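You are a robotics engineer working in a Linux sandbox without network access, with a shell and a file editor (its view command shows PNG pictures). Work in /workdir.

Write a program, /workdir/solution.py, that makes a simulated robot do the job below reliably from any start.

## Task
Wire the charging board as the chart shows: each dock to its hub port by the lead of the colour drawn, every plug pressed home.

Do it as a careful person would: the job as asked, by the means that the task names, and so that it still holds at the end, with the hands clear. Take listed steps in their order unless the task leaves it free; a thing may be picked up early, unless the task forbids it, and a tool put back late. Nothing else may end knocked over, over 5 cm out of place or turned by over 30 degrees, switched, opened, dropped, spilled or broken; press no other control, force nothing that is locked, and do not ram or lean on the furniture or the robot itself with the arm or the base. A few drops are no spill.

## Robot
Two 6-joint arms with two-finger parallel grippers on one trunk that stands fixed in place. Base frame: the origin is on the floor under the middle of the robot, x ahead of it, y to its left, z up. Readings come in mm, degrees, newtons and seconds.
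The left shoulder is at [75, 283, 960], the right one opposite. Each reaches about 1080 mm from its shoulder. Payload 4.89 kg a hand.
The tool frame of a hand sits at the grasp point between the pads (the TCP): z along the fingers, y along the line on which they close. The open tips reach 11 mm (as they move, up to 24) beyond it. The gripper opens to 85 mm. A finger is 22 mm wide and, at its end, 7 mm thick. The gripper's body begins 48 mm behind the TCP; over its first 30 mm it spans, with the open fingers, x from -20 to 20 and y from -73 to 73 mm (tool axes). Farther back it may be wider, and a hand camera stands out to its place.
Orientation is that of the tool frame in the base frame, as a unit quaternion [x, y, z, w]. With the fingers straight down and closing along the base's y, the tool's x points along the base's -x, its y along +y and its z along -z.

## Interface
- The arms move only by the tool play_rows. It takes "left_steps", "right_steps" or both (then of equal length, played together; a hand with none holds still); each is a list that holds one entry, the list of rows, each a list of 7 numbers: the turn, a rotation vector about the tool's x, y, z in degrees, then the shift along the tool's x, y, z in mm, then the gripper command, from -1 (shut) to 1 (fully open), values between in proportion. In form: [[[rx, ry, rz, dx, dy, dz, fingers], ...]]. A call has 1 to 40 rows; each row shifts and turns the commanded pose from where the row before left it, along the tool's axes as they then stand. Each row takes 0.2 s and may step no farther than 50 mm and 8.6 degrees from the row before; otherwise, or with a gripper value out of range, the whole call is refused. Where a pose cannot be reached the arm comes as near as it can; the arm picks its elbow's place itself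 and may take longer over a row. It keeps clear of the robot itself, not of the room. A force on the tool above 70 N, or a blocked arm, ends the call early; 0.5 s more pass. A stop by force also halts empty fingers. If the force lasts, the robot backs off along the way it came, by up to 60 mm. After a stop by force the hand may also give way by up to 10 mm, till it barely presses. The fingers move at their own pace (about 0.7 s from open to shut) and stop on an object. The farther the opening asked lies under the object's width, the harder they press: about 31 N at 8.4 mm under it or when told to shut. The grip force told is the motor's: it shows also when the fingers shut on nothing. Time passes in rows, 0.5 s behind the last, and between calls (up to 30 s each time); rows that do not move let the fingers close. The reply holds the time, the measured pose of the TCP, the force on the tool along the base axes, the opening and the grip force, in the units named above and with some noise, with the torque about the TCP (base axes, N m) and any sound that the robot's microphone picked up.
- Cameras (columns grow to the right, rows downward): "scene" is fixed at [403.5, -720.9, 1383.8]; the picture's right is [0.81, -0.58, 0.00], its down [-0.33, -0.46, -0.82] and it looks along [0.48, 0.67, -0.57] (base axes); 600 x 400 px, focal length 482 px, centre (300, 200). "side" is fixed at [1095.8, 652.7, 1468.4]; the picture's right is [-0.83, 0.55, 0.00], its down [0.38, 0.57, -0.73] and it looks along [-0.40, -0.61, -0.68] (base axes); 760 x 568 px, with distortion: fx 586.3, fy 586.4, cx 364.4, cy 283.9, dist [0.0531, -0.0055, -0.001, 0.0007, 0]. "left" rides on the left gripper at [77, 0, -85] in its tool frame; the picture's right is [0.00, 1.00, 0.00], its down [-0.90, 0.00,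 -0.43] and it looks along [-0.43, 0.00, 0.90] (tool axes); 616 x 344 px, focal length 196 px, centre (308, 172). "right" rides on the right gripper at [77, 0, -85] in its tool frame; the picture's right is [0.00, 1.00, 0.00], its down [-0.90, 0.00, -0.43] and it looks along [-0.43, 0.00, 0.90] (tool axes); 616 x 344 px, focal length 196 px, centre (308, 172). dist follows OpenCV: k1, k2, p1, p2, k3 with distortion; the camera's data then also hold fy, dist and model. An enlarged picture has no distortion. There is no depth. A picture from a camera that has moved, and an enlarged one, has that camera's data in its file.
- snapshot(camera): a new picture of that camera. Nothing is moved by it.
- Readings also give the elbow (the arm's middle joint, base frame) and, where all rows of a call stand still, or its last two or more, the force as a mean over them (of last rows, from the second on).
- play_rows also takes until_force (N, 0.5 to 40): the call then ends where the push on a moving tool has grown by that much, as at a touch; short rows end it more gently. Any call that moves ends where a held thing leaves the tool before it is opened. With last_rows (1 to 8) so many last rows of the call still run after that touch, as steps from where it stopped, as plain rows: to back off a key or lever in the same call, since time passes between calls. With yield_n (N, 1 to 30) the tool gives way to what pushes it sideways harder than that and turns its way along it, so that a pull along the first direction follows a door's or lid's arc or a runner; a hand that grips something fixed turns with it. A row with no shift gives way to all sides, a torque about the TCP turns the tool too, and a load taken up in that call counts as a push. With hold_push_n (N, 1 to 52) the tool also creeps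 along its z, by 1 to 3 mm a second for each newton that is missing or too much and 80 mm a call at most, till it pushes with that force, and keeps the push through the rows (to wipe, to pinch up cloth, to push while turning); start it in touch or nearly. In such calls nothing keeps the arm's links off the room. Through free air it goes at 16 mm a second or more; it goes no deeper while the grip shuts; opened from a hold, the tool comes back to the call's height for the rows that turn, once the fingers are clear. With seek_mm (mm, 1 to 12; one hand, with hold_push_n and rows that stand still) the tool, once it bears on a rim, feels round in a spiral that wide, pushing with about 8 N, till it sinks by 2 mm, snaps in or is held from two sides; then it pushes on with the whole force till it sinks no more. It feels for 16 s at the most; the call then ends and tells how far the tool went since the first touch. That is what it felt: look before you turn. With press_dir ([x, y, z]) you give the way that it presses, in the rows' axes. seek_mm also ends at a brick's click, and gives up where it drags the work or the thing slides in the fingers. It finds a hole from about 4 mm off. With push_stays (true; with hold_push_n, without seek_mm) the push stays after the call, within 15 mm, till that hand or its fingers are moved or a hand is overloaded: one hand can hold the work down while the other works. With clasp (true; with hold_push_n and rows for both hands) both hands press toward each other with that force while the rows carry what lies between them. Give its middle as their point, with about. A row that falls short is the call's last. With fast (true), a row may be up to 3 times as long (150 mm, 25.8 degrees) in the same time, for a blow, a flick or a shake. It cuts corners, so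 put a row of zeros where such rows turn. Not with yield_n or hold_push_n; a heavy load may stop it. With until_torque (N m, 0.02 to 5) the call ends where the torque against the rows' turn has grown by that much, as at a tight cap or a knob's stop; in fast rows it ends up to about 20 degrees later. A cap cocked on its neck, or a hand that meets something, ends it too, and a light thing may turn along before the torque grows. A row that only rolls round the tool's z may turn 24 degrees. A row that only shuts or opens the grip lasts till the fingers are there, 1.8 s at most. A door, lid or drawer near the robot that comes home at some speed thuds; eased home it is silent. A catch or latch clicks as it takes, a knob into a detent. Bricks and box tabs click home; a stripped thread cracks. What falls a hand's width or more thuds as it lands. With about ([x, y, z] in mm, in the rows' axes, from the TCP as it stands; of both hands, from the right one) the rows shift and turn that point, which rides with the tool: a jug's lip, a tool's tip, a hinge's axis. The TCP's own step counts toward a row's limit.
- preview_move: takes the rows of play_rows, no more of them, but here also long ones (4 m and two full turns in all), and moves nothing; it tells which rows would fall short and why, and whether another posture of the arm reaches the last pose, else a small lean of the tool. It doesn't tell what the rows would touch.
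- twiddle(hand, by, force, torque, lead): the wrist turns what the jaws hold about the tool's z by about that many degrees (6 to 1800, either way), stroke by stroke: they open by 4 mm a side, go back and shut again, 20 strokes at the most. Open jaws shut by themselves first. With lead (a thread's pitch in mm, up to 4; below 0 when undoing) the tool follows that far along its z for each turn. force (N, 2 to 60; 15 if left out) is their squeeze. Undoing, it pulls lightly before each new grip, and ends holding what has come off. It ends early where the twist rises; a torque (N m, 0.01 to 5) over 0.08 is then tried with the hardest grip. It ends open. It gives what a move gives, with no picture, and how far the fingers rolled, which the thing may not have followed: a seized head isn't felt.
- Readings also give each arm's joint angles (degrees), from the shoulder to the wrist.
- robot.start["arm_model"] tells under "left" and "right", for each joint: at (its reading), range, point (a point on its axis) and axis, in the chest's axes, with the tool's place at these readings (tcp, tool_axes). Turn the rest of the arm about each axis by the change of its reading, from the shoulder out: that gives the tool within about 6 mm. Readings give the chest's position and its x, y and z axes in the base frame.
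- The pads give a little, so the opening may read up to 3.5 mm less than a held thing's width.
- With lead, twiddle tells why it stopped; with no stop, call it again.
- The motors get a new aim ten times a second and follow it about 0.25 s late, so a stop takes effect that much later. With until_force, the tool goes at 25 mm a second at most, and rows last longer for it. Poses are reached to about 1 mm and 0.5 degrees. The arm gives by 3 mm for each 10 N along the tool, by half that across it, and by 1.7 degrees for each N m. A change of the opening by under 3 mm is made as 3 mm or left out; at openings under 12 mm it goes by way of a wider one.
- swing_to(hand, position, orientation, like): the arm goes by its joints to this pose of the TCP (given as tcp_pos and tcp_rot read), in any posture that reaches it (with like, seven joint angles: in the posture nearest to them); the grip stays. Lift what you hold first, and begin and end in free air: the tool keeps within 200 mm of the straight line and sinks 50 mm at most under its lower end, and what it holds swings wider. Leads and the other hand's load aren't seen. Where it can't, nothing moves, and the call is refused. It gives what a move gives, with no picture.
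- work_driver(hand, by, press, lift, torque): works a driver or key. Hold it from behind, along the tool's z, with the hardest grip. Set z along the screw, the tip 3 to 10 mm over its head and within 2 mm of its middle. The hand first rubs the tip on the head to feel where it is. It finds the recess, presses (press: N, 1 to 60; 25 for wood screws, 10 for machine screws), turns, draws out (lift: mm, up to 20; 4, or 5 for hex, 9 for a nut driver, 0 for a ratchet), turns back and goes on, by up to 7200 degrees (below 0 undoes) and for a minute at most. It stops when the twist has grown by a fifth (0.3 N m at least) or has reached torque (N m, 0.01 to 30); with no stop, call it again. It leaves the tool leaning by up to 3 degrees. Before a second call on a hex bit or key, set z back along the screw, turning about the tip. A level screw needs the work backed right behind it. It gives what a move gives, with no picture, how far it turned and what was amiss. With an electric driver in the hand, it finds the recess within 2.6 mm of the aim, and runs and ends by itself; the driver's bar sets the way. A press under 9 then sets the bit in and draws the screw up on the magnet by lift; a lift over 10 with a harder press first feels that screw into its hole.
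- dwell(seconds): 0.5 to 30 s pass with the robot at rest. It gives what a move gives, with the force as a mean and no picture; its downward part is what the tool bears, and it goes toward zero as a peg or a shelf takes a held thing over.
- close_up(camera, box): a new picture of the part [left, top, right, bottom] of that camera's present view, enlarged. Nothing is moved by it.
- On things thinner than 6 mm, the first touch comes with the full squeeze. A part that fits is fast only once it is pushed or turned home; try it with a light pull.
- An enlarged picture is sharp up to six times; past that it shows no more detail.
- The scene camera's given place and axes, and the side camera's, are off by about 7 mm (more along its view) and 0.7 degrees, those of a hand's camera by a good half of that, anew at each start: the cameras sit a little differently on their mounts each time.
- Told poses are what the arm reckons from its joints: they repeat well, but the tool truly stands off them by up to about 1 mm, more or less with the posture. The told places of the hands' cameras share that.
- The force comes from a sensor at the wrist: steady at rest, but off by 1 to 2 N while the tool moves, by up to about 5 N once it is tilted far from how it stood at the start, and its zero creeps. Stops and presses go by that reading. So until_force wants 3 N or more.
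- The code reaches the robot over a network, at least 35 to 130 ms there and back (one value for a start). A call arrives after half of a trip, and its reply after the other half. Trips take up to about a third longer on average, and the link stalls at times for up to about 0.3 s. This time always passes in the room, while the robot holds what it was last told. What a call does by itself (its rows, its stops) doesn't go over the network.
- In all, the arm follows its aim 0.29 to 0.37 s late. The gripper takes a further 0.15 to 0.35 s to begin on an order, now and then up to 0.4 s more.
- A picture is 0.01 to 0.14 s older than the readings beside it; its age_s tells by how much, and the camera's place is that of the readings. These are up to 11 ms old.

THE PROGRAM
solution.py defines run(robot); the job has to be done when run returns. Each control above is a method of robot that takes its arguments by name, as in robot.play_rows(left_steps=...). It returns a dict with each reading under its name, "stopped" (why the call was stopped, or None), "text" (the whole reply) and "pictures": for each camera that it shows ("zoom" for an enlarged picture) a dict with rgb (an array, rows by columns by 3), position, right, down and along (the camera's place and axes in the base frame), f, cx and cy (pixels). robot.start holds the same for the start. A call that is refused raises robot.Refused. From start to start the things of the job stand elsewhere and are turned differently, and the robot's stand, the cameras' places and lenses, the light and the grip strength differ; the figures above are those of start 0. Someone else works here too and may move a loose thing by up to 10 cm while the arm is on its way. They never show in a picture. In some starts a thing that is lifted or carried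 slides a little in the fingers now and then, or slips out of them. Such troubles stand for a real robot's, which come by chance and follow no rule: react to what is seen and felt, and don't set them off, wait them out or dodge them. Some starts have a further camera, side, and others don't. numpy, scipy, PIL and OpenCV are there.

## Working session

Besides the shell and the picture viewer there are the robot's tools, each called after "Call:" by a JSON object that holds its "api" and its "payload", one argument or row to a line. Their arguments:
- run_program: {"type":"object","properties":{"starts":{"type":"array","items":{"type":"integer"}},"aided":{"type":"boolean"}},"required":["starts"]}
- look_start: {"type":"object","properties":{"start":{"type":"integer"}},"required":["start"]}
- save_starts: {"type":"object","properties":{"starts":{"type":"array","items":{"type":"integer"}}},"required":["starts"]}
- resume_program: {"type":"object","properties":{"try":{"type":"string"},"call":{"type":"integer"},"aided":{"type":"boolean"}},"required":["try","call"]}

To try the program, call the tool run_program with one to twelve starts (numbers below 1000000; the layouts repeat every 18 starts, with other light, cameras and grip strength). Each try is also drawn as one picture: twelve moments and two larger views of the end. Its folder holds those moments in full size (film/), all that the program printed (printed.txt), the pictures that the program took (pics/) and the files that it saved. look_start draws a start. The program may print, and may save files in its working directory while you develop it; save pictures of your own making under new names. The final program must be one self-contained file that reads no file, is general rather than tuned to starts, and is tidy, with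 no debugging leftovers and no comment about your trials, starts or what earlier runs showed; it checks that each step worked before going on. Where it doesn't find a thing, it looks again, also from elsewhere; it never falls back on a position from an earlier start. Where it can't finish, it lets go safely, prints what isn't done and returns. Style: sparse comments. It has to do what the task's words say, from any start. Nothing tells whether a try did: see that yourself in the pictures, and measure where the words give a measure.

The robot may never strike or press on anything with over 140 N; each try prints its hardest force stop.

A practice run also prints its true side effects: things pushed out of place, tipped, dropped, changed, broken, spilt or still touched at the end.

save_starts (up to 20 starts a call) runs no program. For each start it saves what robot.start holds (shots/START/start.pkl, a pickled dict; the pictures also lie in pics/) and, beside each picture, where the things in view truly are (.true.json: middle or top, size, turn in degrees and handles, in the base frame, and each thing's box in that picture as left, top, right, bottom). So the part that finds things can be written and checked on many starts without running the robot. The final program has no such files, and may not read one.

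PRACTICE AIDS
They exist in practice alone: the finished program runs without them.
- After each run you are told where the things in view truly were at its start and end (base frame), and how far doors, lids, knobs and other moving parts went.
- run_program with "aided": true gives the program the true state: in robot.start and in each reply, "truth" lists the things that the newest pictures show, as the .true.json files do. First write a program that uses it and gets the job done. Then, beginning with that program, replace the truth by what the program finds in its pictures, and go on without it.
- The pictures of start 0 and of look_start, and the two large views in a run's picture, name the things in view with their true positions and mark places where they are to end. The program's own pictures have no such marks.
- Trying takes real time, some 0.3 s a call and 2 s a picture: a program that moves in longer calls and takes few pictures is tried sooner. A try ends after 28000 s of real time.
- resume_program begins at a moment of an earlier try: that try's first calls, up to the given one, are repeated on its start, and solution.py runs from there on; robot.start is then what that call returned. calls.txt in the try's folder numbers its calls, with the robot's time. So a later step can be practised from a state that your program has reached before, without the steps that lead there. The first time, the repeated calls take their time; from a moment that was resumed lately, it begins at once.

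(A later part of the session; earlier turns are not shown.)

```bash
cd /workdir && cat dev/p1_base.py
```

```text
"""Wire the charging board as its chart shows.

One hand picks a plug off the table and lets the lead hang, the other takes the
hanging plug, and each hand presses its plug home. Millimetres and degrees.
Board frame: origin in the middle hub port, x toward the docks, z up.
Plug frame: origin in the middle of the body, x toward the tip, y across the width.
"""
import itertools
from collections import namedtuple
from functools import cached_property, lru_cache

import cv2
import numpy as np
from numpy.linalg import inv, norm
from scipy.optimize import least_squares
from scipy.spatial.transform import Rotation

X, Y, Z = np.eye(3)

Kind = namedtuple("Kind", "length width thick metal")
HUB_PLUG = Kind(24, 17, 9, 9)
FLAT_PLUG = Kind(22, 13, 8, 7)
ROUND_PLUG = Kind(24, 11, 10, 9)
CORD = Kind(0, 4.7, 4.7, 0)
RELIEF = 9
TIP = 24  # how far the nearly shut fingers reach past the tool frame

# hue, hue tolerance, least saturation
COLOURS = {"red": (2, 12, 0.5), "orange": (23, 8, 0.66), "green": (119, 37, 0.43),
           "blue": (220, 16, 0.45), "purple": (289, 43, 0.31)}

PORTS = np.array([[0, 84 - 42 * i, 0] for i in range(5)], float)
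DOCKS = np.array([[101, 160 - 80 * i, 0] for i in range(5)], float)
TABLE = -44.4
# table, board, hub, its lugs, docks, their fittings, chart ledge, chart:
# x from, x to, half width, top, slope of the near face
BLOCKS = np.array([[-900, 900, 2000, TABLE, 0], [-43, 205, 210, -32, 0], [-33, 26, 110, 0, 0],
                   [-11, 11, 129, -25, 0], [72, 189, 192, 0, 0], [128, 189, 192, 15, 0],
                   [290, 500, 124, -25, 0], [301, 500, 212, 225, 0.57]], float)

JOINT_RANGE = np.array([[-168, 168], [-93, 110], [8, 157], [-60, 255], [16, 145], [-172, 172]])


class Setback(Exception):
    """A step did not work out; the job goes on from what is then seen and felt."""


class NoWay(Setback):
    """No free path was found; nothing has moved."""


# ---------------------------------------------------------------- geometry

def unit(v):
    return np.asarray(v, float) / norm(v)


def pose(rot=None, at=(0, 0, 0)):
    out = np.eye(4)
    if rot is not None:
        out[:3, :3] = rot
    out[:3, 3] = at
    return out


def shift(by):
    return pose(at=by)


def turn(axis, degrees):
    return pose(Rotation.from_rotvec(np.radians(degrees) * np.asarray(axis)).as_matrix())


def frame(x, y, at=(0, 0, 0)):
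    x = unit(x)
    y = unit(y - x * np.dot(x, y))
    return pose(np.column_stack([x, y, np.cross(x, y)]), at)


def place(frame_, points):
    return np.asarray(points, float) @ frame_[:3, :3].T + frame_[:3, 3]


def rotvec(a, b):
    return np.degrees(Rotation.from_matrix(a[:3, :3].T @ b[:3, :3]).as_rotvec())


def twist(six):
    return pose(Rotation.from_rotvec(np.radians(six[3:])).as_matrix(), six[:3])


def leaning(yaw, lean, roll=0):
    """Fingers down, then leaning away from the robot, then turned about the vertical."""
    return turn(Z, yaw) @ turn(X, roll) @ turn(Y, 180 - lean)


def angles(tool):
    yaw, roll, pitch = Rotation.from_matrix((tool @ turn(Y, -180))[:3, :3]).as_euler("ZXY", degrees=True)
    return np.array([yaw, -pitch, roll])


def track(stations, counts, ease=1):
    """Poses through the stations, with yaw and lean changing evenly so that the wrist never winds up."""
    points = [[*station[:3, 3], *angles(station)] for station in stations]
    legs = [np.linspace(a, b, count + 1)[1:] for a, b, count in zip(points, points[1:], counts)]
    rows = np.vstack([*points[:1] * (ease - 1), *legs, *points[-1:] * (ease - 1)])
    rows = [rows[i:i + ease].mean(0) for i in range(len(rows) - ease + 1)]
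    return [shift(row[:3]) @ leaning(*row[3:]) for row in rows]


def rows_needed(a, b, step):
    yaw, lean, roll = np.abs(angles(a) - angles(b))
    return int(max(norm(a[:3, 3] - b[:3, 3]) / step, (np.hypot(yaw, lean) + roll) / 8)) + 1


# ---------------------------------------------------------------- pictures

class View:
    def __init__(self, picture, fix=np.eye(4), gains=1):
        self.rgb = picture["rgb"] * np.float32(gains) / np.float32(255)
        self.told = frame(picture["right"], np.asarray(picture["down"]), picture["position"])
        self.pose = self.told @ fix
        self.f = picture["f"]
        self.centre = np.array([picture["cx"], picture["cy"]]) - 0.5
        self.size = np.array(self.rgb.shape[1::-1])

    @property
    def eye(self):
        return self.pose[:3, 3]

    def project(self, points):
        local = (np.asarray(points) - self.eye) @ self.pose[:3, :3]
        return self.centre + self.f * local[..., :2] / np.maximum(local[..., 2:], 1)

    def sees(self, points, margin=0):
        pixels = self.project(points)
        return np.all((pixels > margin) & (pixels < self.size - margin), axis=-1)

    def ray(self, pixels):
        flat = (np.asarray(pixels, float) - self.centre) / self.f
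        return flat @ self.pose[:3, :2].T + self.pose[:3, 2]

    def on_level(self, pixels, z):
        ray = self.ray(pixels)
        return self.eye + ray * (z - self.eye[2]) / np.minimum(ray[..., 2:], -0.05)

    def scale(self, point):
        """Pixels per millimetre at the point."""
        return self.f / max((point - self.eye) @ self.pose[:3, 2], 1)

    @cached_property
    def masks(self):
        h, s, v = cv2.split(cv2.cvtColor(cv2.GaussianBlur(self.rgb, (0, 0), 0.7), cv2.COLOR_RGB2HSV))
        return {colour: ((np.abs((h - hue + 180) % 360 - 180) < tolerance) & (s > least) & (s * v > 0.035)
                         ).astype(np.float32) for colour, (hue, tolerance, least) in COLOURS.items()}

    @cached_property
    def clutter(self):
        return sum(self.masks.values())

    def flat(self, image, plane, half, grain):
        """The image as it lies in the x-y plane of a frame; rows run along x."""
        return sample(image, self.project(place(plane, grid(half, grain))))


def grid(half, grain):
    xs, ys = (np.arange(-round(h / grain), round(h / grain) + 1) * grain for h in half)
    return np.stack(np.meshgrid(xs, ys, [0.0], indexing="ij"), -1)[:, :, 0]


def sample(image, pixels):
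    return cv2.remap(image, pixels.astype(np.float32), None, cv2.INTER_LINEAR)


def box_distance(points, half):
    return (np.abs(points[..., :2]) - half).max(-1)


def port_face(points):
    return np.minimum(box_distance(points, (2.8, 6.3)), -box_distance(points, (11.6, 7.1)))


def match(image, pattern):
    """Normalised correlation; a faint chequer keeps blank areas from matching."""
    chequer = np.indices(image.shape).sum(0) % 2
    return cv2.matchTemplate(image + np.float32(0.02) * chequer.astype(np.float32), pattern, cv2.TM_CCOEFF_NORMED)


def socket_pattern(kind, grain):
    if kind == HUB_PLUG:
        bright = port_face(grid((14, 10), grain))
    elif kind == FLAT_PLUG:
        bright = box_distance(grid((6, 6.5), grain), (1.9, 4.8))
    else:
        bright = norm(grid((6, 6), grain), axis=-1) - 3.2
    return cv2.GaussianBlur(np.clip(bright / grain + 0.5, 0, 1).astype(np.float32), (0, 0), 0.5 / grain)


def find_socket(view, board, at, kind, reach, grain=0.25):
    """Where the socket near `at` (board frame) appears, and how well it matches."""
    pattern = socket_pattern(kind, grain)
    half = (np.array(pattern.shape) - 1) / 2 * grain + reach
    image = view.flat(view.rgb.mean(2), board @ shift(at), half, grain)
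    score = match(image, pattern)
    i, j = np.unravel_index(score.argmax(), score.shape)
    if not (0 < i < len(score) - 1 and 0 < j < len(score) - 1):
        return at, 0.0
    peak = [k + (a - c) / (2 * (a + c - 2 * b) - 1e-9)
            for k, (a, b, c) in ((i, score[i - 1:i + 2, j]), (j, score[i, j - 1:j + 2]))]
    return at + np.append((np.array(peak) - (len(score) - 1) / 2) * grain, 0), score[i, j]


def anchor(view, board, end, reach):
    """Correct the camera's place by where the socket appears; False if that doesn't show."""
    spot, score = find_socket(view, board, end.socket, end.kind, reach, 0.15)
    if score > 0.8:
        view.pose = shift(board[:3, :3] @ (end.socket - spot)) @ view.pose
    return score > 0.8


def find_hub(view, centre, reach=230):
    """The board's rough pose from the row of hub ports, or None."""
    grain = 1.5
    points = grid((16, 100), grain)
    pattern = sum(np.clip(port_face(points - port) / grain + 0.5, 0, 1) for port in PORTS)
    pattern = cv2.GaussianBlur(pattern.astype(np.float32), (0, 0), 1)
    grey = view.rgb.min(2)
    best, board = 0.6, None
    for dz, yaw in itertools.product(range(-48, 49, 12), range(-21, 22, 3)):
        plane = shift(centre + dz * Z) @ turn(Z, yaw)
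        score = match(view.flat(grey, plane, (16 + reach, 100 + reach), grain), pattern)
        if score.max() > best:
            best = score.max()
            peak = np.array(np.unravel_index(score.argmax(), score.shape)) - (np.array(score.shape) - 1) / 2
            board = plane @ shift(np.append(peak * grain, 0))
    return board


def white_balance(view, board):
    """Colour gains that make the faces of the hub ports white."""
    faces = np.vstack([view.flat(view.rgb, board @ shift(port), (12, 7), 1).reshape(-1, 3) for port in PORTS])
    white = np.median(faces[faces.mean(1) >= np.percentile(faces.mean(1), 75)], axis=0)
    return np.clip(white.mean() / white * [1.015, 1, 0.98], 0.88, 1.12)


def sight_sockets(view, board, reach):
    """(socket index, kind, pixel) of each socket that shows clearly."""
    found = []
    for index, at in enumerate(np.vstack([PORTS, DOCKS])):
        if view.sees(place(board, at), 12):
            kinds = [HUB_PLUG] if index < len(PORTS) else [FLAT_PLUG, ROUND_PLUG]
            (spot, score), kind = max(((find_socket(view, board, at, k, reach), k) for k in kinds),
                                      key=lambda option: option[0][1])
            if score > 0.88:
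                found.append((index, kind, view.project(place(board, spot))))
    return found


def adjust(sightings, board):
    """Board pose and camera mounting error that best explain (view, sockets) pairs."""
    sockets = np.vstack([PORTS, DOCKS])

    def unpack(x):
        return board @ shift(x[:3]) @ turn(Z, x[3]), twist(x[4:])

    def errors(x):
        trial, fix = unpack(x)
        out = [x[4:] / [60, 60, 60, 6, 6, 6]]
        for view, found in sightings:
            view.pose = view.told @ fix
            for index, _, pixel in found:
                point = place(trial, sockets[index])
                out.append((view.project(point) - pixel) / view.scale(point))
        return np.concatenate(out)

    result = least_squares(errors, np.zeros(10), loss="soft_l1", f_scale=0.3)
    return *unpack(result.x), np.median(np.abs(errors(result.x)[6:]))


def read_chart(view, board):
    """{colour: (port index, dock index)} as drawn, or None if it can't be read."""
    grain = 1.0
    plane = board @ shift([380, 0, 90]) @ turn(Y, -60)
    rgb = view.flat(view.rgb, plane, (200, 300), grain)
    light, spread = rgb.min(2), rgb.max(2) - rgb.min(2)
    middle = light[80:-80, 150:-150]
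    paper = (light > 0.7 * np.percentile(middle, 70)) & (spread < 0.3 * rgb.max(2))
    _, labels, stats, _ = cv2.connectedComponentsWithStats(paper.astype(np.uint8))
    sheet = np.zeros(paper.shape, np.uint8)
    corners = cv2.findNonZero((labels == 1 + stats[1:, 4].argmax()).astype(np.uint8))
    cv2.fillConvexPoly(sheet, cv2.convexHull(corners), 1)
    ends = {}
    for colour in COLOURS:
        drawn = (view.flat(view.masks[colour], plane, (200, 300), grain) > 0.5) & (sheet > 0)
        icons = cv2.morphologyEx(drawn.astype(np.uint8), cv2.MORPH_OPEN, np.ones((7, 7), np.uint8))
        count, _, stats, centres = cv2.connectedComponentsWithStats(icons)
        if count < 3:
            return None
        pair = centres[1 + np.argsort(-stats[1:, 4])[:2]]
        ends[colour] = pair[np.argsort(pair[:, 1])]
    spots = np.array(list(ends.values()))
    gaps = np.diff(np.sort(spots[:, :, 0], axis=0), axis=0)
    if np.ptp(spots[:, :, 1], axis=0).max() > 30 or (gaps.max(0) > 1.4 * gaps.min(0)).any():
        return None
    ranks = np.argsort(np.argsort(-spots[:, :, 0], axis=0), axis=0)
    return {colour: (int(port), int(dock)) for colour, (port, dock) in zip(ends, ranks)}


# ---------------------------------------------------------------- plugs in pictures

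@lru_cache(None)
def plug_parts(kind):
    """Corner points of the convex parts: body, strain relief, start of the cord."""
    radius = 2.5
    around = np.radians(np.arange(0, 360, 22.5) + 11.25)
    ring = np.column_stack([0 * around, np.cos(around), np.sin(around)])
    core = np.sign(ring) * [0, kind.width / 2 - radius, kind.thick / 2 - radius]
    body = [core + (radius - bevel) * ring + sign * (kind.length / 2 - 0.5 + bevel) * X
            for sign in (-1, 1) for bevel in (0, 0.5)]

    def cone(*rings):
        return np.vstack([r * ring - (kind.length / 2 + back) * X for back, r in rings])

    return np.vstack(body), cone((0, 3.35), (RELIEF, 2.35)), cone((RELIEF - 1, 2.35), (RELIEF + 4, 2.35))


def outline(view, plug, kind):
    """Points along the plug's coloured silhouette, with their outward normals in the picture."""
    hulls = []
    for part in plug_parts(kind):
        points = place(plug, part)
        pixels = view.project(points)
        order = cv2.convexHull(pixels.astype(np.float32), returnPoints=False)[:, 0]
        edges = np.roll(pixels[order], -1, 0) - pixels[order]
        lengths = norm(edges, axis=1) + 1e-9
        hulls.append((points[order], pixels[order], edges[:, ::-1] * [1, -1] / lengths[:, None], lengths))
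    scale = view.scale(plug[:3, 3])
    all_points, all_normals = [], []
    for index, (points, _, normals, lengths) in enumerate(hulls[:2]):
        ends = np.cumsum(lengths)
        along = np.linspace(0, ends[-1], (90, 30)[index], endpoint=False)
        edge = np.searchsorted(ends, along, side="right")
        share = (1 - (ends[edge] - along) / lengths[edge])[:, None]
        spots = points[edge] * (1 - share) + np.roll(points, -1, 0)[edge] * share
        keep = view.sees(spots, 2)
        for _, corners, sides, _ in hulls[:index] + hulls[index + 1:]:
            keep &= (view.project(spots) @ sides.T - (corners * sides).sum(1)).max(1) > 0.8 * scale
        all_points.append(spots[keep])
        all_normals.append(normals[edge][keep])
    return np.vstack(all_points), np.vstack(all_normals)


def edge_offsets(view, colour, points, normals, reach, scale):
    """How far outward of each outline point the colour ends, in millimetres."""
    steps = np.linspace(-reach, reach, 21)
    pixels = view.project(points)[:, None] + normals[:, None] * (steps * scale)[:, None]
    return (2 * sample(view.masks[colour], pixels).mean(1) - 1) * reach


FREE = (30, 30, 30, 40, 40, 40)
COARSE = (4, 4, 4, 3, 3, 2, 2, 1.5, 1.5, 1, 1, 1)
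FINE = (2, 1.5, 1, 1, 0.8, 0.8)
WIDE = (7, 7, 5, *COARSE, 0.8, 0.8)
SMALL_STEPS = [twist(0.1 * row) for row in np.eye(6)]


def clear_of_fingers(points, eye, tool, width):
    """Which points have no finger in front of them nor, mirroring their colour, right behind them."""
    sights = (eye - points) / norm(eye - points, axis=1)[:, None]
    x, y, z = place(inv(tool), points + sights * np.arange(-4, 30, 1.0)[:, None, None]).T
    out = np.abs(y) - width / 2
    return ~((np.abs(x) < 11.7) & (z < TIP + 0.5) & (out > -1.2) & (out < np.minimum(7.5 + TIP - z, 13))).any(1)


def fit_plug(views, colour, kind, guess, play=FREE, reaches=COARSE, tool=None, pivot=0):
    """The pose near `guess` that fits the silhouettes, and the share of outline that it explains.

    `play` tells how far it may shift and turn about a point `pivot` ahead of its middle.
    """
    ahead, back = shift(pivot * X), shift(-pivot * X)
    plug, score = guess, 0.0
    play = np.append(play, 0.4)  # the last unknown is how far the colour bleeds
    for reach in reaches:
        moved = np.concatenate([(inv(guess @ ahead) @ plug @ ahead)[:3, 3], rotvec(guess, plug), [0]])
        rows, errors, shares = [np.diag(1 / play)], [-moved / play], []
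        for view in views:
            points, normals = outline(view, plug, kind)
            scale = view.scale(plug[:3, 3])
            if len(points):
                inside = (view.project(points) - normals * scale)[None]
                keep = (sample(view.clutter, inside) - sample(view.masks[colour], inside))[0] < 0.5
                if tool is not None:
                    fingers = tool @ shift((inv(tool) @ plug)[1, 3] * Y)
                    keep &= clear_of_fingers(points, view.eye, fingers, kind.width)
                points, normals = points[keep], normals[keep]
            if len(points) < 8:
                return guess, 0.0
            local = place(inv(plug @ ahead), points)
            offsets = edge_offsets(view, colour, points, normals, reach, scale)
            start = view.project(points)
            slopes = [((view.project(place(plug @ ahead @ step, local)) - start) * normals).sum(1) / (0.1 * scale)
                      for step in SMALL_STEPS]
            weights = (0.8 / reach) / np.hypot(1, 3 * offsets / reach) * (np.abs(offsets) < 0.97 * reach)
            rows.append(np.column_stack([*slopes, np.ones(len(points))]) * weights[:, None])
            errors.append(offsets * weights)
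            misfit = np.abs(offsets - np.clip(np.median(offsets), -0.3, 0.3))
            shares.append(np.clip(1.25 - misfit / 0.5, 0, 1).sum() / max(len(points), 80 if tool is None else 15))
        step = np.linalg.lstsq(np.vstack(rows), np.concatenate(errors), rcond=None)[0]
        plug = plug @ ahead @ twist(step[:6]) @ back
        score = np.mean(shares) if tool is None else min(shares)
    return plug, score


def refit(views, colour, kind, guess, play, tool=None, pivot=0):
    """Fit near the guess, or farther off where that explains clearly more."""
    near = fit_plug(views, colour, kind, guess, play, WIDE, tool, pivot)
    if near[1] > 0.7:
        return near
    far = fit_plug(views, colour, kind, guess, 4 * np.array(play), WIDE, tool, pivot)
    return far if far[1] > near[1] + 0.15 else near


def coverage(view, colour, kind, plug):
    """The share of the plug's body that shows its colour, not counting what other leads hide."""
    pixels = view.project(place(plug, grid((kind.length / 2 - 1, kind.width / 2 - 1.5), 1)))
    own = sample(view.masks[colour], pixels)
    hidden = sample(view.clutter, pixels) - own
    return own.mean() / max(1 - hidden.mean(), 0.5)


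def facing(views, colour, kind, plug):
    """Toward 1 where the colour goes on behind the body, toward -1 where it goes on in front."""
    ahead = np.outer(kind.length / 2 + np.arange(2, 7), X)
    return np.mean([sign * sample(view.masks[colour], view.project(place(plug, -sign * ahead))[None]).mean()
                    for view in views for sign in (1, -1)]) * 2


Blob = namedtuple("Blob", "pixel heading girth")


def thick_blobs(view, colour, scale):
    """Patches of the colour too thick to be cord; `scale` is one number or one for each pixel."""
    depth = (cv2.distanceTransform(view.masks[colour].astype(np.uint8), cv2.DIST_L2, 5) - 0.3) / scale
    count, labels = cv2.connectedComponents((depth > 3.0).astype(np.uint8))
    blobs = []
    for label in range(1, count):
        rows, columns = np.nonzero(labels == label)
        girth = depth[rows, columns].max()
        if len(rows) > 5 and 3.6 < girth < 16:
            pixels = np.column_stack([columns, rows])
            middle = pixels.mean(0)
            blobs.append(Blob(middle, np.linalg.svd(pixels - middle, full_matrices=False)[2][0], girth))
    return sorted(blobs, key=lambda blob: -blob.girth)


def lying_over(view, colour, scale):
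    """The colours that cut this one's lead into pieces."""
    count, labels, stats, _ = cv2.connectedComponentsWithStats(view.masks[colour].astype(np.uint8))
    disc = cv2.getStructuringElement(cv2.MORPH_ELLIPSE, (2 * int(10 * scale) + 1,) * 2)
    reached = sum(cv2.dilate((labels == label).astype(np.uint8), disc)
                  for label in range(1, count) if stats[label, 4] > 12 * scale ** 2)
    return {other for other in COLOURS if other != colour and (view.masks[other] * (reached > 1)).sum() > 6 * scale ** 2}


def free_stretches(view, colour, centre):
    """Level frames along the cord, where it has room for a finger on either side."""
    stretches = []
    for yaw in range(0, 180, 12):
        plane = shift(centre) @ turn(Z, yaw)
        own, every = (view.flat(mask, plane, (140, 140), 1) for mask in (view.masks[colour], view.clutter))
        lone = cv2.boxFilter(every, -1, (41, 29), normalize=False) < 29 * (CORD.width + 1.5)
        straight = cv2.blur(own, (1, 23)) > 0.95
        stretches += [plane @ shift([i - 140, j - 140, 0]) for i, j in np.argwhere(lone & straight)[::15]]
    return stretches


def meet(sights):
    """The point nearest to the rays through (view, pixel) pairs, and by how much they miss it."""
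    rays = [(view.eye, unit(view.ray(pixel))) for view, pixel in sights]
    across = [np.eye(3) - np.outer(ray, ray) for _, ray in rays]
    point = np.linalg.solve(sum(across), sum(a @ eye for a, (eye, _) in zip(across, rays)))
    return point, max(norm(a @ (point - eye)) for a, (eye, _) in zip(across, rays))


def parallax(a, b, point):
    return np.degrees(np.arccos(np.clip(unit(a - point) @ unit(b - point), -1, 1)))


Seen = namedtuple("Seen", "kind pose score")


def find_plugs(views, colour, kinds, near, within):
    """Plugs of the colour that two views show near a point, the best fit first."""
    found = []
    blobs = [thick_blobs(view, colour, view.scale(near))[:4] for view in views]
    for pair in itertools.product(*blobs):
        point, miss = meet([(view, blob.pixel) for view, blob in zip(views, pair)])
        if miss > 4 or norm(point - near) > within:
            continue
        planes = [unit(np.cross(view.ray(blob.pixel), view.pose[:3, :2] @ blob.heading))
                  for view, blob in zip(views, pair)]
        sight = unit(sum(unit(view.eye - point) for view in views))
        axis = np.linalg.svd(np.vstack(planes + [0.15 * sight]))[2][2]
        face = Z if abs(axis[2]) < 0.7 else sight
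        fits = []
        for kind, sign, roll in itertools.product(kinds, (1, -1), (0, 60, 120)):
            guess = frame(sign * axis, np.cross(face, sign * axis), point) @ turn(X, roll)
            fits.append(Seen(kind, *fit_plug(views, colour, kind, guess)))
        best = max(fits, key=lambda seen: seen.score + 0.1 * seen.pose[2, 2] ** 2
                   + 0.15 * facing(views, colour, seen.kind, seen.pose))
        best = Seen(best.kind, *fit_plug(views, colour, best.kind, best.pose, reaches=FINE))
        if best.score > 0.55 and facing(views, colour, best.kind, best.pose) > 0:
            found.append(best)
    return sorted(found, key=lambda seen: -seen.score)
```

```bash
cd /workdir && cat dev/p2_cell.py
```

```text
# ---------------------------------------------------------------- arms

# x, y, z, radius of spheres that cover the hand behind the fingers (tool frame)
HAND = np.array([[0, 0, -110, 45], [0, 0, -150, 45], [0, 0, -195, 45], [0, 0, -242, 62],
                 [-41, 0, -100, 26], [83, 0, -100, 22], [55, 0, -112, 18]], float)
# heights of travel over the hub: a hand tied to a lead, an empty hand, a hand with a lead hanging from it
LOW, CLEAR, HIGH = 150, 215, 450
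SLACK = 255  # how far apart the two ends of a cord may safely be


def finger_points(opening):
    """Points on the fingers and their linkage (tool frame)."""
    inner = opening / 2
    sections = [(TIP, 11, inner + 7), (TIP - 6, 11, inner + 13), (0, 12, inner + 13), (-14, 13, inner + 15),
                (-20, 14, inner + 32), (-43, 17, inner / 2 + 50), (-68, 19, inner / 6 + 66)]
    return np.array([[x, sign * y, z] for z, half, outer in sections for x in np.linspace(-half, half, 4)
                     for y in np.linspace(inner, outer, 3) for sign in (-1, 1)])


def hand_spheres(tool, opening):
    fingers = finger_points(opening)
    spheres = np.vstack([HAND, np.column_stack([fingers, np.zeros(len(fingers))])])
    return np.column_stack([place(tool, spheres[:, :3]), spheres[:, 3]])


def distance_to(blocks, points):
    x, y, z = points.T[:, :, None]
    near, far, half, top, slope = blocks.T
    ahead = (near + slope * (z - TABLE) - x) / np.hypot(1, slope)
    out = np.stack([np.maximum(ahead, x - far), np.abs(y) - half, z - top])
    return (norm(np.maximum(out, 0), axis=0) + np.minimum(out.max(0), 0)).min(1)


class Arm:
    def __init__(self, name, start):
        self.name = name
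        self.side = 1 if name == "right" else -1
        self.note(start)
        self.aim = self.tool
        self.spread = 85
        self.camera = inv(self.tool) @ View(start["pictures"][name]).told
        self.fix = np.eye(4)
        self.gains = 1
        self.board = None
        self.hold = None

    def note(self, reply):
        rot = Rotation.from_quat(reply[self.name + "_tcp_rot"]).as_matrix()
        self.tool = pose(rot, reply[self.name + "_tcp_pos"])
        self.opening = reply[self.name + "_opening"]

    def links(self, tool):
        """Spheres that cover the arm at a tool pose, and by how much that pose passes a joint's range."""
        base = np.array([60, -420 * self.side, 960])
        z = tool[:3, 2]
        wrist = tool[:3, 3] - 242 * z - base
        heading = np.arctan2(wrist[1], wrist[0]) - np.arcsin(self.side * 134 / max(norm(wrist[:2]), 134))
        out, across = np.array([np.cos(heading), np.sin(heading), 0]), np.array([-np.sin(heading), np.cos(heading), 0])
        w = unit(np.cross(z, across))
        knee = wrist - 100 * w
        reach, height = knee @ out, knee[2]
        bend = np.arccos(np.clip((reach ** 2 + height ** 2 - 425 ** 2 - 392 ** 2) / (2 * 425 * 392), -1, 1))
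        lift = np.arctan2(reach, height) - np.arctan2(392 * np.sin(bend), 425 + 392 * np.cos(bend))
        joints = np.degrees([heading, lift, bend, lift + bend + np.arctan2(w[2], w @ out),
                             np.arccos(self.side * z @ across), np.arctan2(w @ tool[:3, 1], -w @ tool[:3, 0])])
        excess = max((JOINT_RANGE[:, 0] - joints).max(), (joints - JOINT_RANGE[:, 1]).max())
        elbow = 425 * (np.sin(lift) * out + np.cos(lift) * Z)
        links = np.vstack([np.linspace(0 * Z, elbow, 5) + 138 * self.side * across,
                           np.linspace(elbow, reach * out + height * Z, 6), knee])
        return np.column_stack([links + base, np.full(len(links), 62)]), excess

    def reaches(self, tool):
        return self.links(tool)[1] <= 0


class Cell:
    """The two arms, their cameras and what they must keep clear of."""

    def __init__(self, robot):
        self.robot = robot
        self.arms = [Arm(name, robot.start) for name in ("right", "left")]
        self.board = shift([665, 0, 785])
        self.blocks = BLOCKS[:1]
        self.sounds = set()

    def other(self, arm):
        return self.arms[arm is self.arms[0]]

    def gap(self, tools, opening=None):
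        """The least room that arms at these poses have to the furniture and to each other."""
        bodies, gaps = [], []
        for arm, tool in tools.items():
            links, excess = arm.links(tool)
            if excess > 0:
                gaps.append(-10 - excess)
            spheres = np.vstack([links, hand_spheres(tool, opening or arm.spread)])
            gaps.append((distance_to(self.blocks, place(inv(self.board), spheres[:, :3])) - spheres[:, 3]).min())
            bodies.append(spheres)
        for a, b in itertools.combinations(bodies, 2):
            gaps.append((norm(a[:, None, :3] - b[:, :3], axis=2) - a[:, 3:] - b[:, 3]).min() - 15)
        return min(gaps)

    def span(self, tools):
        """How far apart the ends of the cord in hand are; 0 if one of them is loose."""
        ends = [place(tool @ arm.hold.grip, -21 * X) for arm, tool in tools.items() if arm.hold]
        if len(ends) == 1:
            lead = next(arm.hold.lead for arm in self.arms if arm.hold)
            ends += [place(self.board, end.socket + 33 * Z) for end in lead.ends if end.state != LOOSE]
        return norm(ends[0] - ends[-1]) if ends else 0

    def listen(self, reply):
        for line in reply["text"].splitlines():
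            self.sounds |= {sound for sound in ("snap", "pop") if "heard" in line and sound in line}
        return reply

    def play(self, paths, **options):
        """Lead arms through equally long lists of poses; True if the call was stopped."""
        for first in range(0, min(map(len, paths.values())), 40):
            steps = {}
            for arm, path in paths.items():
                rows = []
                for goal in path[first:first + 40]:
                    step = [*rotvec(arm.aim, goal), *(inv(arm.aim) @ goal)[:3, 3], arm.spread / 42.5 - 1]
                    rows.append([float(value) for value in step])
                    arm.aim = goal
                steps[arm.name + "_steps"] = [rows]
            try:
                reply = self.listen(self.robot.play_rows(**steps, **options))
            except self.robot.Refused as refusal:
                for arm in paths:
                    arm.aim = arm.tool
                raise Setback(f"a move was refused: {refusal}")
            stopped = bool(reply["stopped"])
            for arm in self.arms:
                arm.note(reply)
                astray = norm((arm.aim - arm.tool)[:3, 3]) > 5
                stopped |= astray and "out of reach" in reply["text"]
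                if astray or (reply["stopped"] and arm in paths):
                    arm.aim = arm.tool
            for arm in self.arms:
                if arm.hold and arm.opening < arm.hold.kind.width - 3.8:
                    arm.hold = None
                    raise Setback("a plug has left the fingers")
            if stopped:
                return True
        return False

    @staticmethod
    def paths(stations, step=45, ease=1):
        """Rows through a list of {arm: pose}; the arms set out and arrive together."""
        ways = {arm: [arm.aim] + [station[arm] for station in stations] for arm in stations[0]}
        counts = np.max([[rows_needed(a, b, step) for a, b in zip(way, way[1:])] for way in ways.values()], axis=0)
        return {arm: track(way, counts, ease) for arm, way in ways.items()}

    def glide(self, arm, *goals, step=45):
        if self.play(self.paths([{arm: goal} for goal in goals], step)):
            raise Setback("the arm was stopped")

    def raised(self, arm, tool, goal, level, lift):
        """The pose from which a hand sets out for, or comes down on, one end of its way."""
        ends = place(inv(self.board), [arm.aim[:3, 3], goal[:3, 3]])
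        if level is None and norm(ends[0, :2] - ends[1, :2]) < 25:
            level = -np.inf
        elif level is None:
            over_board = ends[:, 1].min() < 240 and ends[:, 1].max() > -240
            level = 60 if not over_board else LOW if arm.hold and not self.other(arm).hold else CLEAR
        rise = max(self.board[2, 3] + level - tool[2, 3], 0) + lift
        for inward in range(0, int(0.8 * rise) + 1, 20):
            if arm.reaches(shift([30 - inward, 0, rise]) @ tool):
                break
        return shift([-inward, 0, rise]) @ tool

    def route(self, goals, levels):
        """Free paths to {arm: pose}, by way of higher and wider poses if need be."""
        now = {arm: arm.aim for arm in self.arms}
        first, last = self.gap(now), self.gap({**now, **goals})
        needed = max(min(first, last, 12) - 1, -8)
        longest = max(self.span(now), np.clip(self.span({**now, **goals}), SLACK, SLACK + 20)) + 5
        for lift, inward, apart in DETOURS:
            stations = [{arm: self.raised(arm, tools[arm], goal, levels.get(arm), lift) for arm, goal in goals.items()}
                        for tools in (now, goals)]
            if inward or apart:
                stations[1:1] = [{arm: shift([-inward, -arm.side * apart, 0])
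                                  @ track([stations[0][arm], stations[1][arm]], [4])[quarter] for arm in goals}
                                 for quarter in (0, 2)]
            paths = self.paths(distinct(stations + [goals], now), ease=5 if any(arm.hold for arm in goals) else 1)
            rows = [{**now, **dict(zip(paths, tools))} for tools in zip(*paths.values())]
            if all(self.span(row) < longest and self.gap(row) > min(needed, first - 1 + 2 * i)
                   for i, row in enumerate(rows)):
                return paths
        raise NoWay("no free way for the arms")

    def travel(self, goals, levels=None):
        """Move to {arm: pose}; back to where it began if something holds an arm up."""
        start = {arm: arm.aim for arm in goals}
        paths = self.route(goals, levels or {})
        guard = {"until_force": 15} if all(arm.hold for arm in self.arms) else {}
        if self.play(paths, **guard):
            rows = [dict(zip(paths, tools)) for tools in zip(*paths.values())]
            reached = np.argmin([sum(norm((tool - arm.tool)[:3, 3]) for arm, tool in row.items()) for row in rows])
            self.play(self.paths(rows[:reached][::-1] + [start]))
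            raise Setback("the arm was stopped")

    def lower(self, arm, goal, point, heights):
        """Come down over the goal in stages; returns the sideways error that the point still has."""
        error = np.zeros(3)
        for stage, height in enumerate(heights):
            goal_here = shift(height * Z) @ goal
            self.glide(arm, shift(error + (height - heights[stage - 1]) * Z) @ arm.aim if stage else goal_here, step=15)
            error = np.clip(place(goal_here, point) - place(arm.tool, point), -3, 3) * [1, 1, 0]
        return error

    def push(self, arm, depth, force, nudge=(0, 0, 0)):
        """Go straight down till the force has grown by so much; True if it has."""
        start = shift(nudge) @ arm.aim
        touched = self.play({arm: track([start, shift(-depth * Z) @ start], [int(depth / 3) + 1])}, until_force=force)
        if touched and norm((start - arm.tool)[:2, 3]) < 3:
            arm.aim = shift((arm.tool - start)[2, 3] * Z) @ start
        return touched

    def seek(self, arm, width):
        """Feel round for a hole under the tool."""
        self.play({arm: [arm.aim] * 2}, hold_push_n=12, seek_mm=width, press_dir=(-arm.aim[2, :3]).tolist())
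        arm.aim = arm.tool

    def grip(self, arm, opening):
        arm.spread = opening
        self.play({arm: [arm.aim]})

    def wait(self, seconds):
        self.listen(self.robot.dwell(seconds=seconds))

    def look(self, arm, point, radius):
        """A picture of what lies within `radius` of the point."""
        local = place(inv(arm.tool @ arm.camera @ arm.fix), point)
        local[2] = max(local[2], 30)
        half = np.array([308, 172]) * np.clip(196 * radius / local[2] / 172, 1 / 6, 1)
        middle = np.clip([308, 172] + 196 * local[:2] / local[2], half, [616, 344] - half)
        box = [int(round(value)) for value in (*(middle - half), *(middle + half))]
        if half[0] > 290:
            picture = self.listen(self.robot.snapshot(camera=arm.name))["pictures"][arm.name]
        else:
            picture = self.listen(self.robot.close_up(camera=arm.name, box=box))["pictures"]["zoom"]
        return View(picture, arm.fix, arm.gains)

    def resting(self, arm):
        return shift([480, -430 * arm.side, 1060]) @ leaning(0, 0)

    def travel_both(self, first, second, levels=None):
        """Move two arms to their (arm, pose) together, or else with the second one waiting aside."""
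        try:
            self.travel(dict([first, second]), levels)
        except NoWay:
            if not second[0].hold:
                self.travel({second[0]: self.resting(second[0])})
            self.travel(dict([first]), levels)
            self.travel(dict([second]), levels)

    def bring(self, arm, goal, level=None):
        """Move one arm, with the other one out of its way unless that holds something."""
        other = self.other(arm)
        if other.hold or np.allclose(other.aim, self.resting(other), atol=5):
            return self.travel({arm: goal}, {arm: level})
        self.travel_both((arm, goal), (other, self.resting(other)), {arm: level})

    def viewpoints(self, arm, point, stances, distance):
        """Those poses, one for each (yaw, lean), from which the camera can be aimed at the point."""
        spot = arm.camera[:3, 3] + distance * unit([-0.33, 0, 0.94])
        tools = [shift(point) @ leaning(*stance) @ shift(-spot) for stance in stances]
        return [tool for tool in tools if self.gap({arm: tool}) > 12]


DETOURS = sorted(itertools.product((0, 70, 150), (0, 60, 120, 190), (0, 130)), key=sum)


def distinct(stations, start):
    kept = [start]
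    for station in stations:
        if any(not np.allclose(goal, kept[-1][arm], atol=1e-3) for arm, goal in station.items()):
            kept.append(station)
    return kept[1:] or stations[-1:]
```

```bash
cd /workdir && sed -n 1,400p dev/p3_job.py
```

```text
# ---------------------------------------------------------------- the job

PATIENCE = 6  # setbacks with one lead before the others get their turn
SLANT = 35
OFFER = 200  # how high over the hub a hanging plug is offered
DROOP = (65, 307)  # how far behind and below the held plug the other one hangs
ARCH = 170  # how high over the hub the wired cords stand
# yaw, distance and radius of the looks at a hanging plug
HANGING_VIEWS = ((85, 200, 50), (25, 200, 50), (55, 290, 85), (115, 290, 85), (85, 330, 170), (25, 330, 170))

# how far a plug may be from where it is reckoned (plug frame: three shifts, three turns)
LYING = (2, 2, 0.3, 1, 1, 5)
HANGING = (0.3, 4, 4, 6, 3, 4)
PICKED = (2, 1.2, 0.15, 0.5, 2, 0.7)
LEVELLED = (0.3, 1.2, 3, 0.5, 4, 0.7)
SLID = (1, 1.2, 1.5, 0.5, 5, 0.7)
CARRIED = (2.5, 1.5, 3, 0.5, 14, 1)
STANDING = (4, 0.7, 0.2, 3, 3, 4)

LOOSE, STARTED, HOME = "loose", "started", "home"

Pick = namedtuple("Pick", "cost end slant kind plug offset opening")
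Stance = namedtuple("Stance", "cost yaw watch")


class End:
    def __init__(self, kind, socket):
        self.kind, self.socket, self.state = kind, socket, LOOSE
        self.doubts = 0

    def sides(self, yaw):
        """What a hand at the socket, turned so far, has between its fingers."""
        return edgewise(self.kind) if yaw else self.kind

    def judge(self, proud, tilt):
        """A plug that has been put in anew may look a little worse before it is doubted again."""
        if max(proud / 1.5, tilt / 4.5) > 1 + 0.6 * self.doubts:
            self.state = STARTED if proud < self.kind.metal - 2.5 else LOOSE
            self.doubts += 1


class Lead:
    def __init__(self, colour, hub, dock):
        self.colour, self.hub, self.dock = colour, hub, dock
        self.ends = (hub, dock)
        self.spot = None
        self.under = set()
        self.picks = []
        self.searches = self.tries = self.setbacks = 0

    @property
    def done(self):
        return all(end.state == HOME for end in self.ends)

    def end_with(self, kind):
        return self.hub if kind == HUB_PLUG else self.dock

    def opposite(self, end):
        return self.dock if end is self.hub else self.hub


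class Hold:
    """A plug in the fingers; `kind.width` is what lies between them, `grip` its pose in the tool frame."""

    def __init__(self, lead, end, kind, grip):
        self.lead, self.end, self.kind, self.grip = lead, end, kind, grip
        self.doubtful = self.askew = False
        self.offers = 0

    @property
    def tip(self):
        return place(self.grip, (self.kind.length / 2 + self.kind.metal) * X)

    @property
    def slant(self):
        return np.degrees(np.arctan2(self.grip[0, 0], self.grip[2, 0]))

    @property
    def overhang(self):
        """How far the fingers reach past the front of the body."""
        return place(inv(self.grip), [11, 0, TIP])[0] - self.kind.length / 2

    @property
    def fit_to_start(self):
        return (not self.doubtful and not self.askew and self.kind not in (CORD, edgewise(HUB_PLUG))
                and 10 < self.slant < 53 and self.overhang < self.kind.metal - 5)

    @property
    def fit_to_press(self):
        rear = place(self.grip, [5 - self.kind.length / 2, 0, 0])
        return (self.fit_to_start and 16 < self.slant and (self.slant < 46 or self.kind == HUB_PLUG)
                and self.overhang < -0.5 and rear[2] < TIP + 1 and abs(rear[0]) < 12)


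def grasp(kind, slant, lying=False):
    """The tool's pose in the plug frame, with the fingers just behind the front of the body."""
    sin, cos = np.sin(np.radians(slant)), np.cos(np.radians(slant))
    height = 11 * abs(cos) - kind.thick / 2 if lying else 3 - 11 * cos
    edge = np.array([kind.length / 2 - 3.8 - 11 * sin, 0, height])
    return frame([sin, 0, cos], -Y, edge - TIP * np.array([cos, 0, -sin]))


def edgewise(kind):
    return kind._replace(width=kind.thick, thick=kind.width)


def rolls(kind, plug):
    """The four ways to call a plug's sides width and thickness."""
    return [(edgewise(kind) if roll % 180 else kind, plug @ turn(X, roll)) for roll in (0, 180, 90, 270)]


def straightened(plug, share):
    """The pose turned part of the way toward hanging straight down."""
    return frame((1 - share) * plug[:3, 0] - share * Z, plug[:3, 1], plug[:3, 3])


def unrolled(plug):
    return frame(plug[:3, 0], np.cross(Z, plug[:3, 0]), plug[:3, 3])


def seat(arm, end, yaw=0):
    """The pose of a plug that is home, as the arm reckons it."""
    return arm.board @ shift(end.socket + end.kind.length / 2 * Z) @ turn(Z, yaw) @ frame(-Z, -Y)


class Job(Cell):
    def __init__(self, robot):
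        super().__init__(robot)
        self.dock_kinds = {}
        self.leads = []

    # ------------------------------------------------------------ board and chart

    def find_board(self):
        for arm in self.arms:
            board = find_hub(View(self.robot.start["pictures"][arm.name]), self.board[:3, 3])
            if board is not None:
                return board
        for x, y, arm in itertools.product((620, 740, 500), (0, 150), self.arms):
            self.bring(arm, shift([x, -y * arm.side, 1060]) @ leaning(0, 0))
            board = find_hub(self.look(arm, np.array([x, 0, 785]), 400), np.array([x, -y * arm.side, 785]))
            if board is not None:
                return board
        raise Setback("the board is not in sight")

    def calibrate(self, arm):
        """Find the board as this arm reckons it, and how its camera really sits."""
        board, views, sightings, error = self.board, [], [], np.inf
        for yaw, lean in ((0, 35), (0, -5), (-80 * arm.side, -40), (60 * arm.side, 25)):
            middle = place(board, [45, -25 * arm.side, 0])
            for tool in self.viewpoints(arm, middle, [(yaw, lean), (yaw / 2, lean)], 240)[:1]:
                self.bring(arm, tool)
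                views.append(self.look(arm, middle, 135))
                if not sightings:
                    rough = find_hub(views[-1], board[:3, 3], 80)
                    if rough is None:
                        continue
                    board, arm.gains = rough, arm.gains * white_balance(views[-1], rough)
                for reach in (12, 4):
                    seen = [(view, sight_sockets(view, board, reach)) for view in views]
                    if sum(len(found) for _, found in seen) >= 4:
                        sightings = seen
                        board, arm.fix, error = adjust(sightings, board)
        if error > 0.3 or sum(len(found) >= 3 for _, found in sightings) < 2:
            raise Setback("the sockets don't show clearly")
        arm.board = self.board = board
        self.blocks = BLOCKS
        for _, found in sightings:
            for index, kind, _ in found:
                self.dock_kinds.setdefault(index - len(PORTS), []).append(kind)

    def study_chart(self, arm):
        for x, y, z, lean in ((0, 0, 215, 65), (60, 40, 200, 60), (-60, -40, 240, 60)):
            self.bring(arm, self.board @ shift([x, y, z]) @ leaning(0, lean))
            chart = read_chart(self.look(arm, place(self.board, [380, 0, 90]), 220), arm.board)
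            if chart:
                for colour, (port, dock) in chart.items():
                    kind = max((FLAT_PLUG, ROUND_PLUG), key=self.dock_kinds.get(dock, []).count)
                    self.leads.append(Lead(colour, End(HUB_PLUG, PORTS[port]), End(kind, DOCKS[dock])))
                    print(f"chart: {colour} from dock {dock + 1} to port {port + 1}")
                return

    def prepare(self):
        self.board = self.find_board()
        for arm in self.arms * 3:
            try:
                if arm.board is None:
                    self.calibrate(arm)
                if not self.leads:
                    self.study_chart(arm)
            except Setback as setback:
                print(setback)
        if any(arm.board is None for arm in self.arms):
            raise Setback("the board can't be measured")
        if not self.leads:
            raise Setback("the chart can't be read")

    # ------------------------------------------------------------ finding leads

    def spots(self, view, colour):
        """Where plugs of the colour seem to lie on the table, judged from one picture."""
        level = self.board[2, 3] + TABLE + 4
        pixels = np.moveaxis(np.indices(view.size[::-1])[::-1], 0, -1)
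        scale = view.f / ((view.on_level(pixels, level) - view.eye) @ view.pose[:3, 2])
        points = [view.on_level(blob.pixel, level) for blob in thick_blobs(view, colour, scale)]
        local = [place(inv(self.board), point) for point in points]
        return [point for point, (x, y, _) in zip(points, local)
                if -200 < x < (300 if abs(y) < 230 else 420) and abs(y) < 620]

    def nearer(self, point):
        return self.arms[int(point[1] > 0.5 * self.board[1, 3])]

    def overhead(self, point, distance):
        arm = self.nearer(point)
        stances = [(-90 * arm.side, -20), (-60 * arm.side, -10), (-30 * arm.side, 0), (0, 0), (0, 20)]
        tools = self.viewpoints(arm, point, stances, distance)
        if not tools:
            raise Setback("can't look at that place")
        self.bring(arm, tools[0])
        return arm

    def survey(self):
        """Note where the leads lie beside the board, and which lies under which."""
        for side in (1, -1):
            point = place(self.board, [70, 290 * side, TABLE])
            arm = self.overhead(point, 330)
            view = self.look(arm, point, 190)
            for lead in self.leads:
                spots = [spot for spot in self.spots(view, lead.colour) if self.nearer(spot) is arm]
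                if spots:
                    lead.spot = spots[0]
                    lead.under = lying_over(view, lead.colour, view.scale(point))

    def search(self, lead):
        """Look for the lead where it was last seen, then everywhere."""
        places = [place(self.board, [x, y, TABLE])
                  for x, y in itertools.product((-40, 170), (-280, 280, 0, -450, 450))]
        if lead.spot is not None:
            places = [lead.spot] + sorted(places, key=lambda point: norm(point - lead.spot))
        for point in places:
            try:
                arm = self.overhead(point, 260)
            except Setback:
                continue
            spots = sorted(self.spots(self.look(arm, point, 150), lead.colour), key=lambda spot: norm(spot - point))
            if spots:
                first = spots[lead.searches % len(spots)]
                lead.searches += 1
                lead.spot = np.mean([spot for spot in spots if norm(spot - first) < 70], axis=0)
                return self.overhead(lead.spot, 240) if norm(lead.spot - point) > 70 else arm
        lead.spot = None
        raise Setback(f"the {lead.colour} lead is not in sight")

    # ------------------------------------------------------------ where the hands stand at a socket

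    def crowding(self, tool):
        """How far a hand at this pose comes into the room of the cords that are wired."""
        spheres = hand_spheres(inv(self.board) @ tool, 20)
        total = 0
        for lead in self.leads:
            if all(end.state != LOOSE for end in lead.ends):
                line = np.linspace(lead.hub.socket, lead.dock.socket, 15)
                beside = norm(spheres[:, None, :2] - line[:, :2], axis=2).min(1)
                total += max((spheres[:, 3] + np.minimum(50 - beside, ARCH - spheres[:, 2])).max(), 0)
        return total

    def stance(self, arm, end, kind=None, grip=None):
        """The best yaw for a hand at a socket, from ahead or from its own side, and a pose for the other to watch."""
        other, point = self.other(arm), place(self.board, end.socket + 20 * Z)
        sights = (68, 58, 80) if end.kind == HUB_PLUG else (80, 100, 70, 110, 55, 125)
        options = [Stance(200, 0, None)]
        for yaw in (0,) if end.kind == HUB_PLUG else (0, 90 * arm.side):
            tool = seat(arm, end, yaw) @ (grasp(end.kind, SLANT) if grip is None else inv(grip))
            hover = shift(25 * Z) @ tool
            if (kind in (None, end.sides(yaw)) or end.kind == ROUND_PLUG) and arm.reaches(hover):
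                cost, room = self.crowding(tool) + abs(yaw) / 9, min(self.gap({arm: hover}, 20), 15) - 1
                for (rank, sight), lean in itertools.product(enumerate(sights), (50, 40, 30)):
                    options += [Stance(cost + self.crowding(watch) / 2 + 2 * rank + (50 - lean) / 2, yaw, watch)
                                for watch in self.viewpoints(other, point, [(yaw + sight * other.side, lean)], 325)
                                if self.gap({arm: hover, other: watch}, 20) > room]
        return min(options, key=lambda option: option.cost)

    def share_cost(self, arm, lead, end, kind=None):
        """How awkward it is if this arm puts this end in, and the other arm the other."""
        return self.stance(arm, end, kind).cost + self.stance(self.other(arm), lead.opposite(end)).cost

    def approach(self, arm, goal, stance):
        """Go to a socket, with the other hand near enough for the cord and watching from the side."""
        other = self.other(arm)
        if stance.watch is None:
            raise Setback("no room for both hands")
        if not other.hold:
            other.spread = 15
        self.travel_both((arm, goal), (other, stance.watch))

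    # ------------------------------------------------------------ taking plugs

    def lying_grasps(self, arm, lead, seen, top):
        """The ways to take a lying plug; those that were tried before cost more."""
        kind, plug = max(rolls(seen.kind, seen.pose), key=lambda option: option[1][2, 2])
        end, level, flat = lead.end_with(seen.kind), unrolled(plug), abs(plug[2, 1]) < 0.26
        plug = level if flat else plug
        breadth = np.ptp(place(inv(level) @ plug, plug_parts(kind)[0])[:, 1])
        base = (3 * (end is lead.dock) + self.share_cost(arm, lead, end, kind) / 3 + 40 * max(0.75 - seen.score, 0)
                + 12 * sum(tried is end for tried, _ in lead.picks))
        for slant, skew, extra in itertools.product((35, 42, 50, 62, 76, 90, 110), (0, -8, 8), (12, 6)):
            offset = turn(Z, skew) @ grasp(kind, slant, lying=True)
            opening = breadth + extra + abs(skew) / 4
            gaps = [self.gap({arm: shift(up * Z) @ level @ offset}, opening) for up in (3, 30, 110)]
            if min(gaps) > 0.7:
                points = place(level @ offset, finger_points(opening))
                low = points[points[:, 2] < max(plug[2, 3], points[:, 2].min()) + 3]
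                crowded = sample(top.clutter, top.project(low)[None]).mean()
                if crowded > 0.18:
                    continue
                good = Hold(lead, end, kind, inv(offset)).fit_to_start and (flat or seen.kind == ROUND_PLUG)
                cost = (base + abs(slant - SLANT) / 10 + abs(skew) / 4 + (12 - extra) / 4 + 10 * (not good)
                        + 60 * crowded + 3 * max(2.5 - gaps[0], 0) + 6 * lead.picks.count((end, slant)))
                yield Pick(cost, end, slant, kind, plug, offset, opening)

    def plan_pick(self, arm, lead):
        top = self.look(arm, lead.spot, 60)
        stances = [(-35 * arm.side, 25), (0, 25), (35 * arm.side, 22), (-90 * arm.side, -58), (0, 42)]
        for tool in self.viewpoints(arm, lead.spot, stances, 210):
            if parallax((tool @ arm.camera)[:3, 3], top.eye, lead.spot) > 26:
                self.bring(arm, tool)
                views = [top, self.look(arm, lead.spot, 55)]
                plugs = find_plugs(views, lead.colour, [end.kind for end in lead.ends], lead.spot, 90)
                picks = [pick for seen in plugs for pick in self.lying_grasps(arm, lead, seen, top)]
                if picks:
                    return min(picks, key=lambda pick: pick.cost)

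    def pick_up(self, lead):
        arm = self.search(lead)
        lead.tries += 1
        pick = self.plan_pick(arm, lead) if lead.tries % 3 else None
        if pick is None:
            return self.pinch_cord(lead)
        lead.picks.append((pick.end, pick.slant))
        arm.spread = pick.opening
        self.bring(arm, shift(25 * Z) @ unrolled(pick.plug) @ pick.offset)
        plug = self.confirm(arm, lead, pick.kind, pick.plug, LYING)
        goal = unrolled(plug) @ pick.offset
        touched = self.push(arm, 16.5, 4, self.lower(arm, goal, TIP * Z, [14]))
        above = (arm.tool - goal)[2, 3]
        if above > 2.5:
            touched = self.push(arm, above + 2.5, 5)
            above = (arm.tool - goal)[2, 3]
        if above > pick.kind.thick / 2:
            self.glide(arm, shift(30 * Z) @ arm.aim)
            raise Setback("the fingers have met something")
        if touched and abs(above) < 2.5:
            plug = shift(above * Z) @ plug
        self.close_on(arm, lead, pick.end, pick.kind, plug, PICKED)
        self.peel(arm)

    def plan_pinch(self, arm, lead):
        """A tool pose around a free stretch of the cord, on the table if possible."""
        view = self.look(arm, lead.spot, 130)
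        for level in (TABLE, BLOCKS[1, 3], 0):
            centre = np.append(lead.spot[:2], self.board[2, 3] + level + CORD.thick / 2)
            stretches = free_stretches(view, lead.colour, centre)
            for stretch in sorted(stretches, key=lambda stretch: abs(norm(stretch[:3, 3] - centre) - 70)):
                for yaw in (0, 180):
                    tool = stretch @ shift((TIP - CORD.thick / 2) * Z) @ leaning(yaw, 0)
                    if abs(angles(tool)[0]) < 110 and 1 < self.gap({arm: shift(3 * Z) @ tool}, 20) < 6:
                        return stretch, tool
        raise Setback(f"no way to take the {lead.colour} lead")

    def pinch_cord(self, lead):
        """Take a lead by its cord, to lay it out anew."""
        arm = self.overhead(lead.spot, 260)
        stretch, goal = self.plan_pinch(arm, lead)
        arm.spread = 20
        self.bring(arm, shift(30 * Z) @ goal)
        self.push(arm, 17, 4, self.lower(arm, goal, TIP * Z, [14]))
        self.grip(arm, 0)
        if not 1.5 < arm.opening < 7:
            self.grip(arm, 24)
            self.glide(arm, shift(40 * Z) @ arm.aim)
            raise Setback(f"the fingers have missed the {lead.colour} cord")
        arm.hold = Hold(lead, lead.hub, CORD, inv(arm.tool) @ stretch)
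        self.lay_down(arm)

    def peel(self, arm):
        """Lift the plug back over its own cord, which then slips out of any lead lying across it."""
        other, plug = self.other(arm), inv(self.board) @ arm.tool @ arm.hold.grip
        x, y, side = plug[0, 3], plug[1, 3], np.sign(plug[1, 3])
        for back, farthest in itertools.product((130, 60, 0), (200, 100, 0)):
            far = place(plug, -back * X)
            way = self.board[:3, :2] @ [np.clip(far[0], -60, farthest) - x,
                                        side * max(side * far[1], min(abs(y), 240)) - y]
            goals = [shift(along * way + up * Z) @ arm.aim for along, up in ((0, 40), (0.45, 110), (1, 200))]
            if all(self.gap({arm: goal, other: other.aim}) > 3 for goal in goals):
                return self.glide(arm, *goals, step=30)

    def confirm(self, arm, lead, kind, plug, play):
        """A last look, from just before the grasp."""
```

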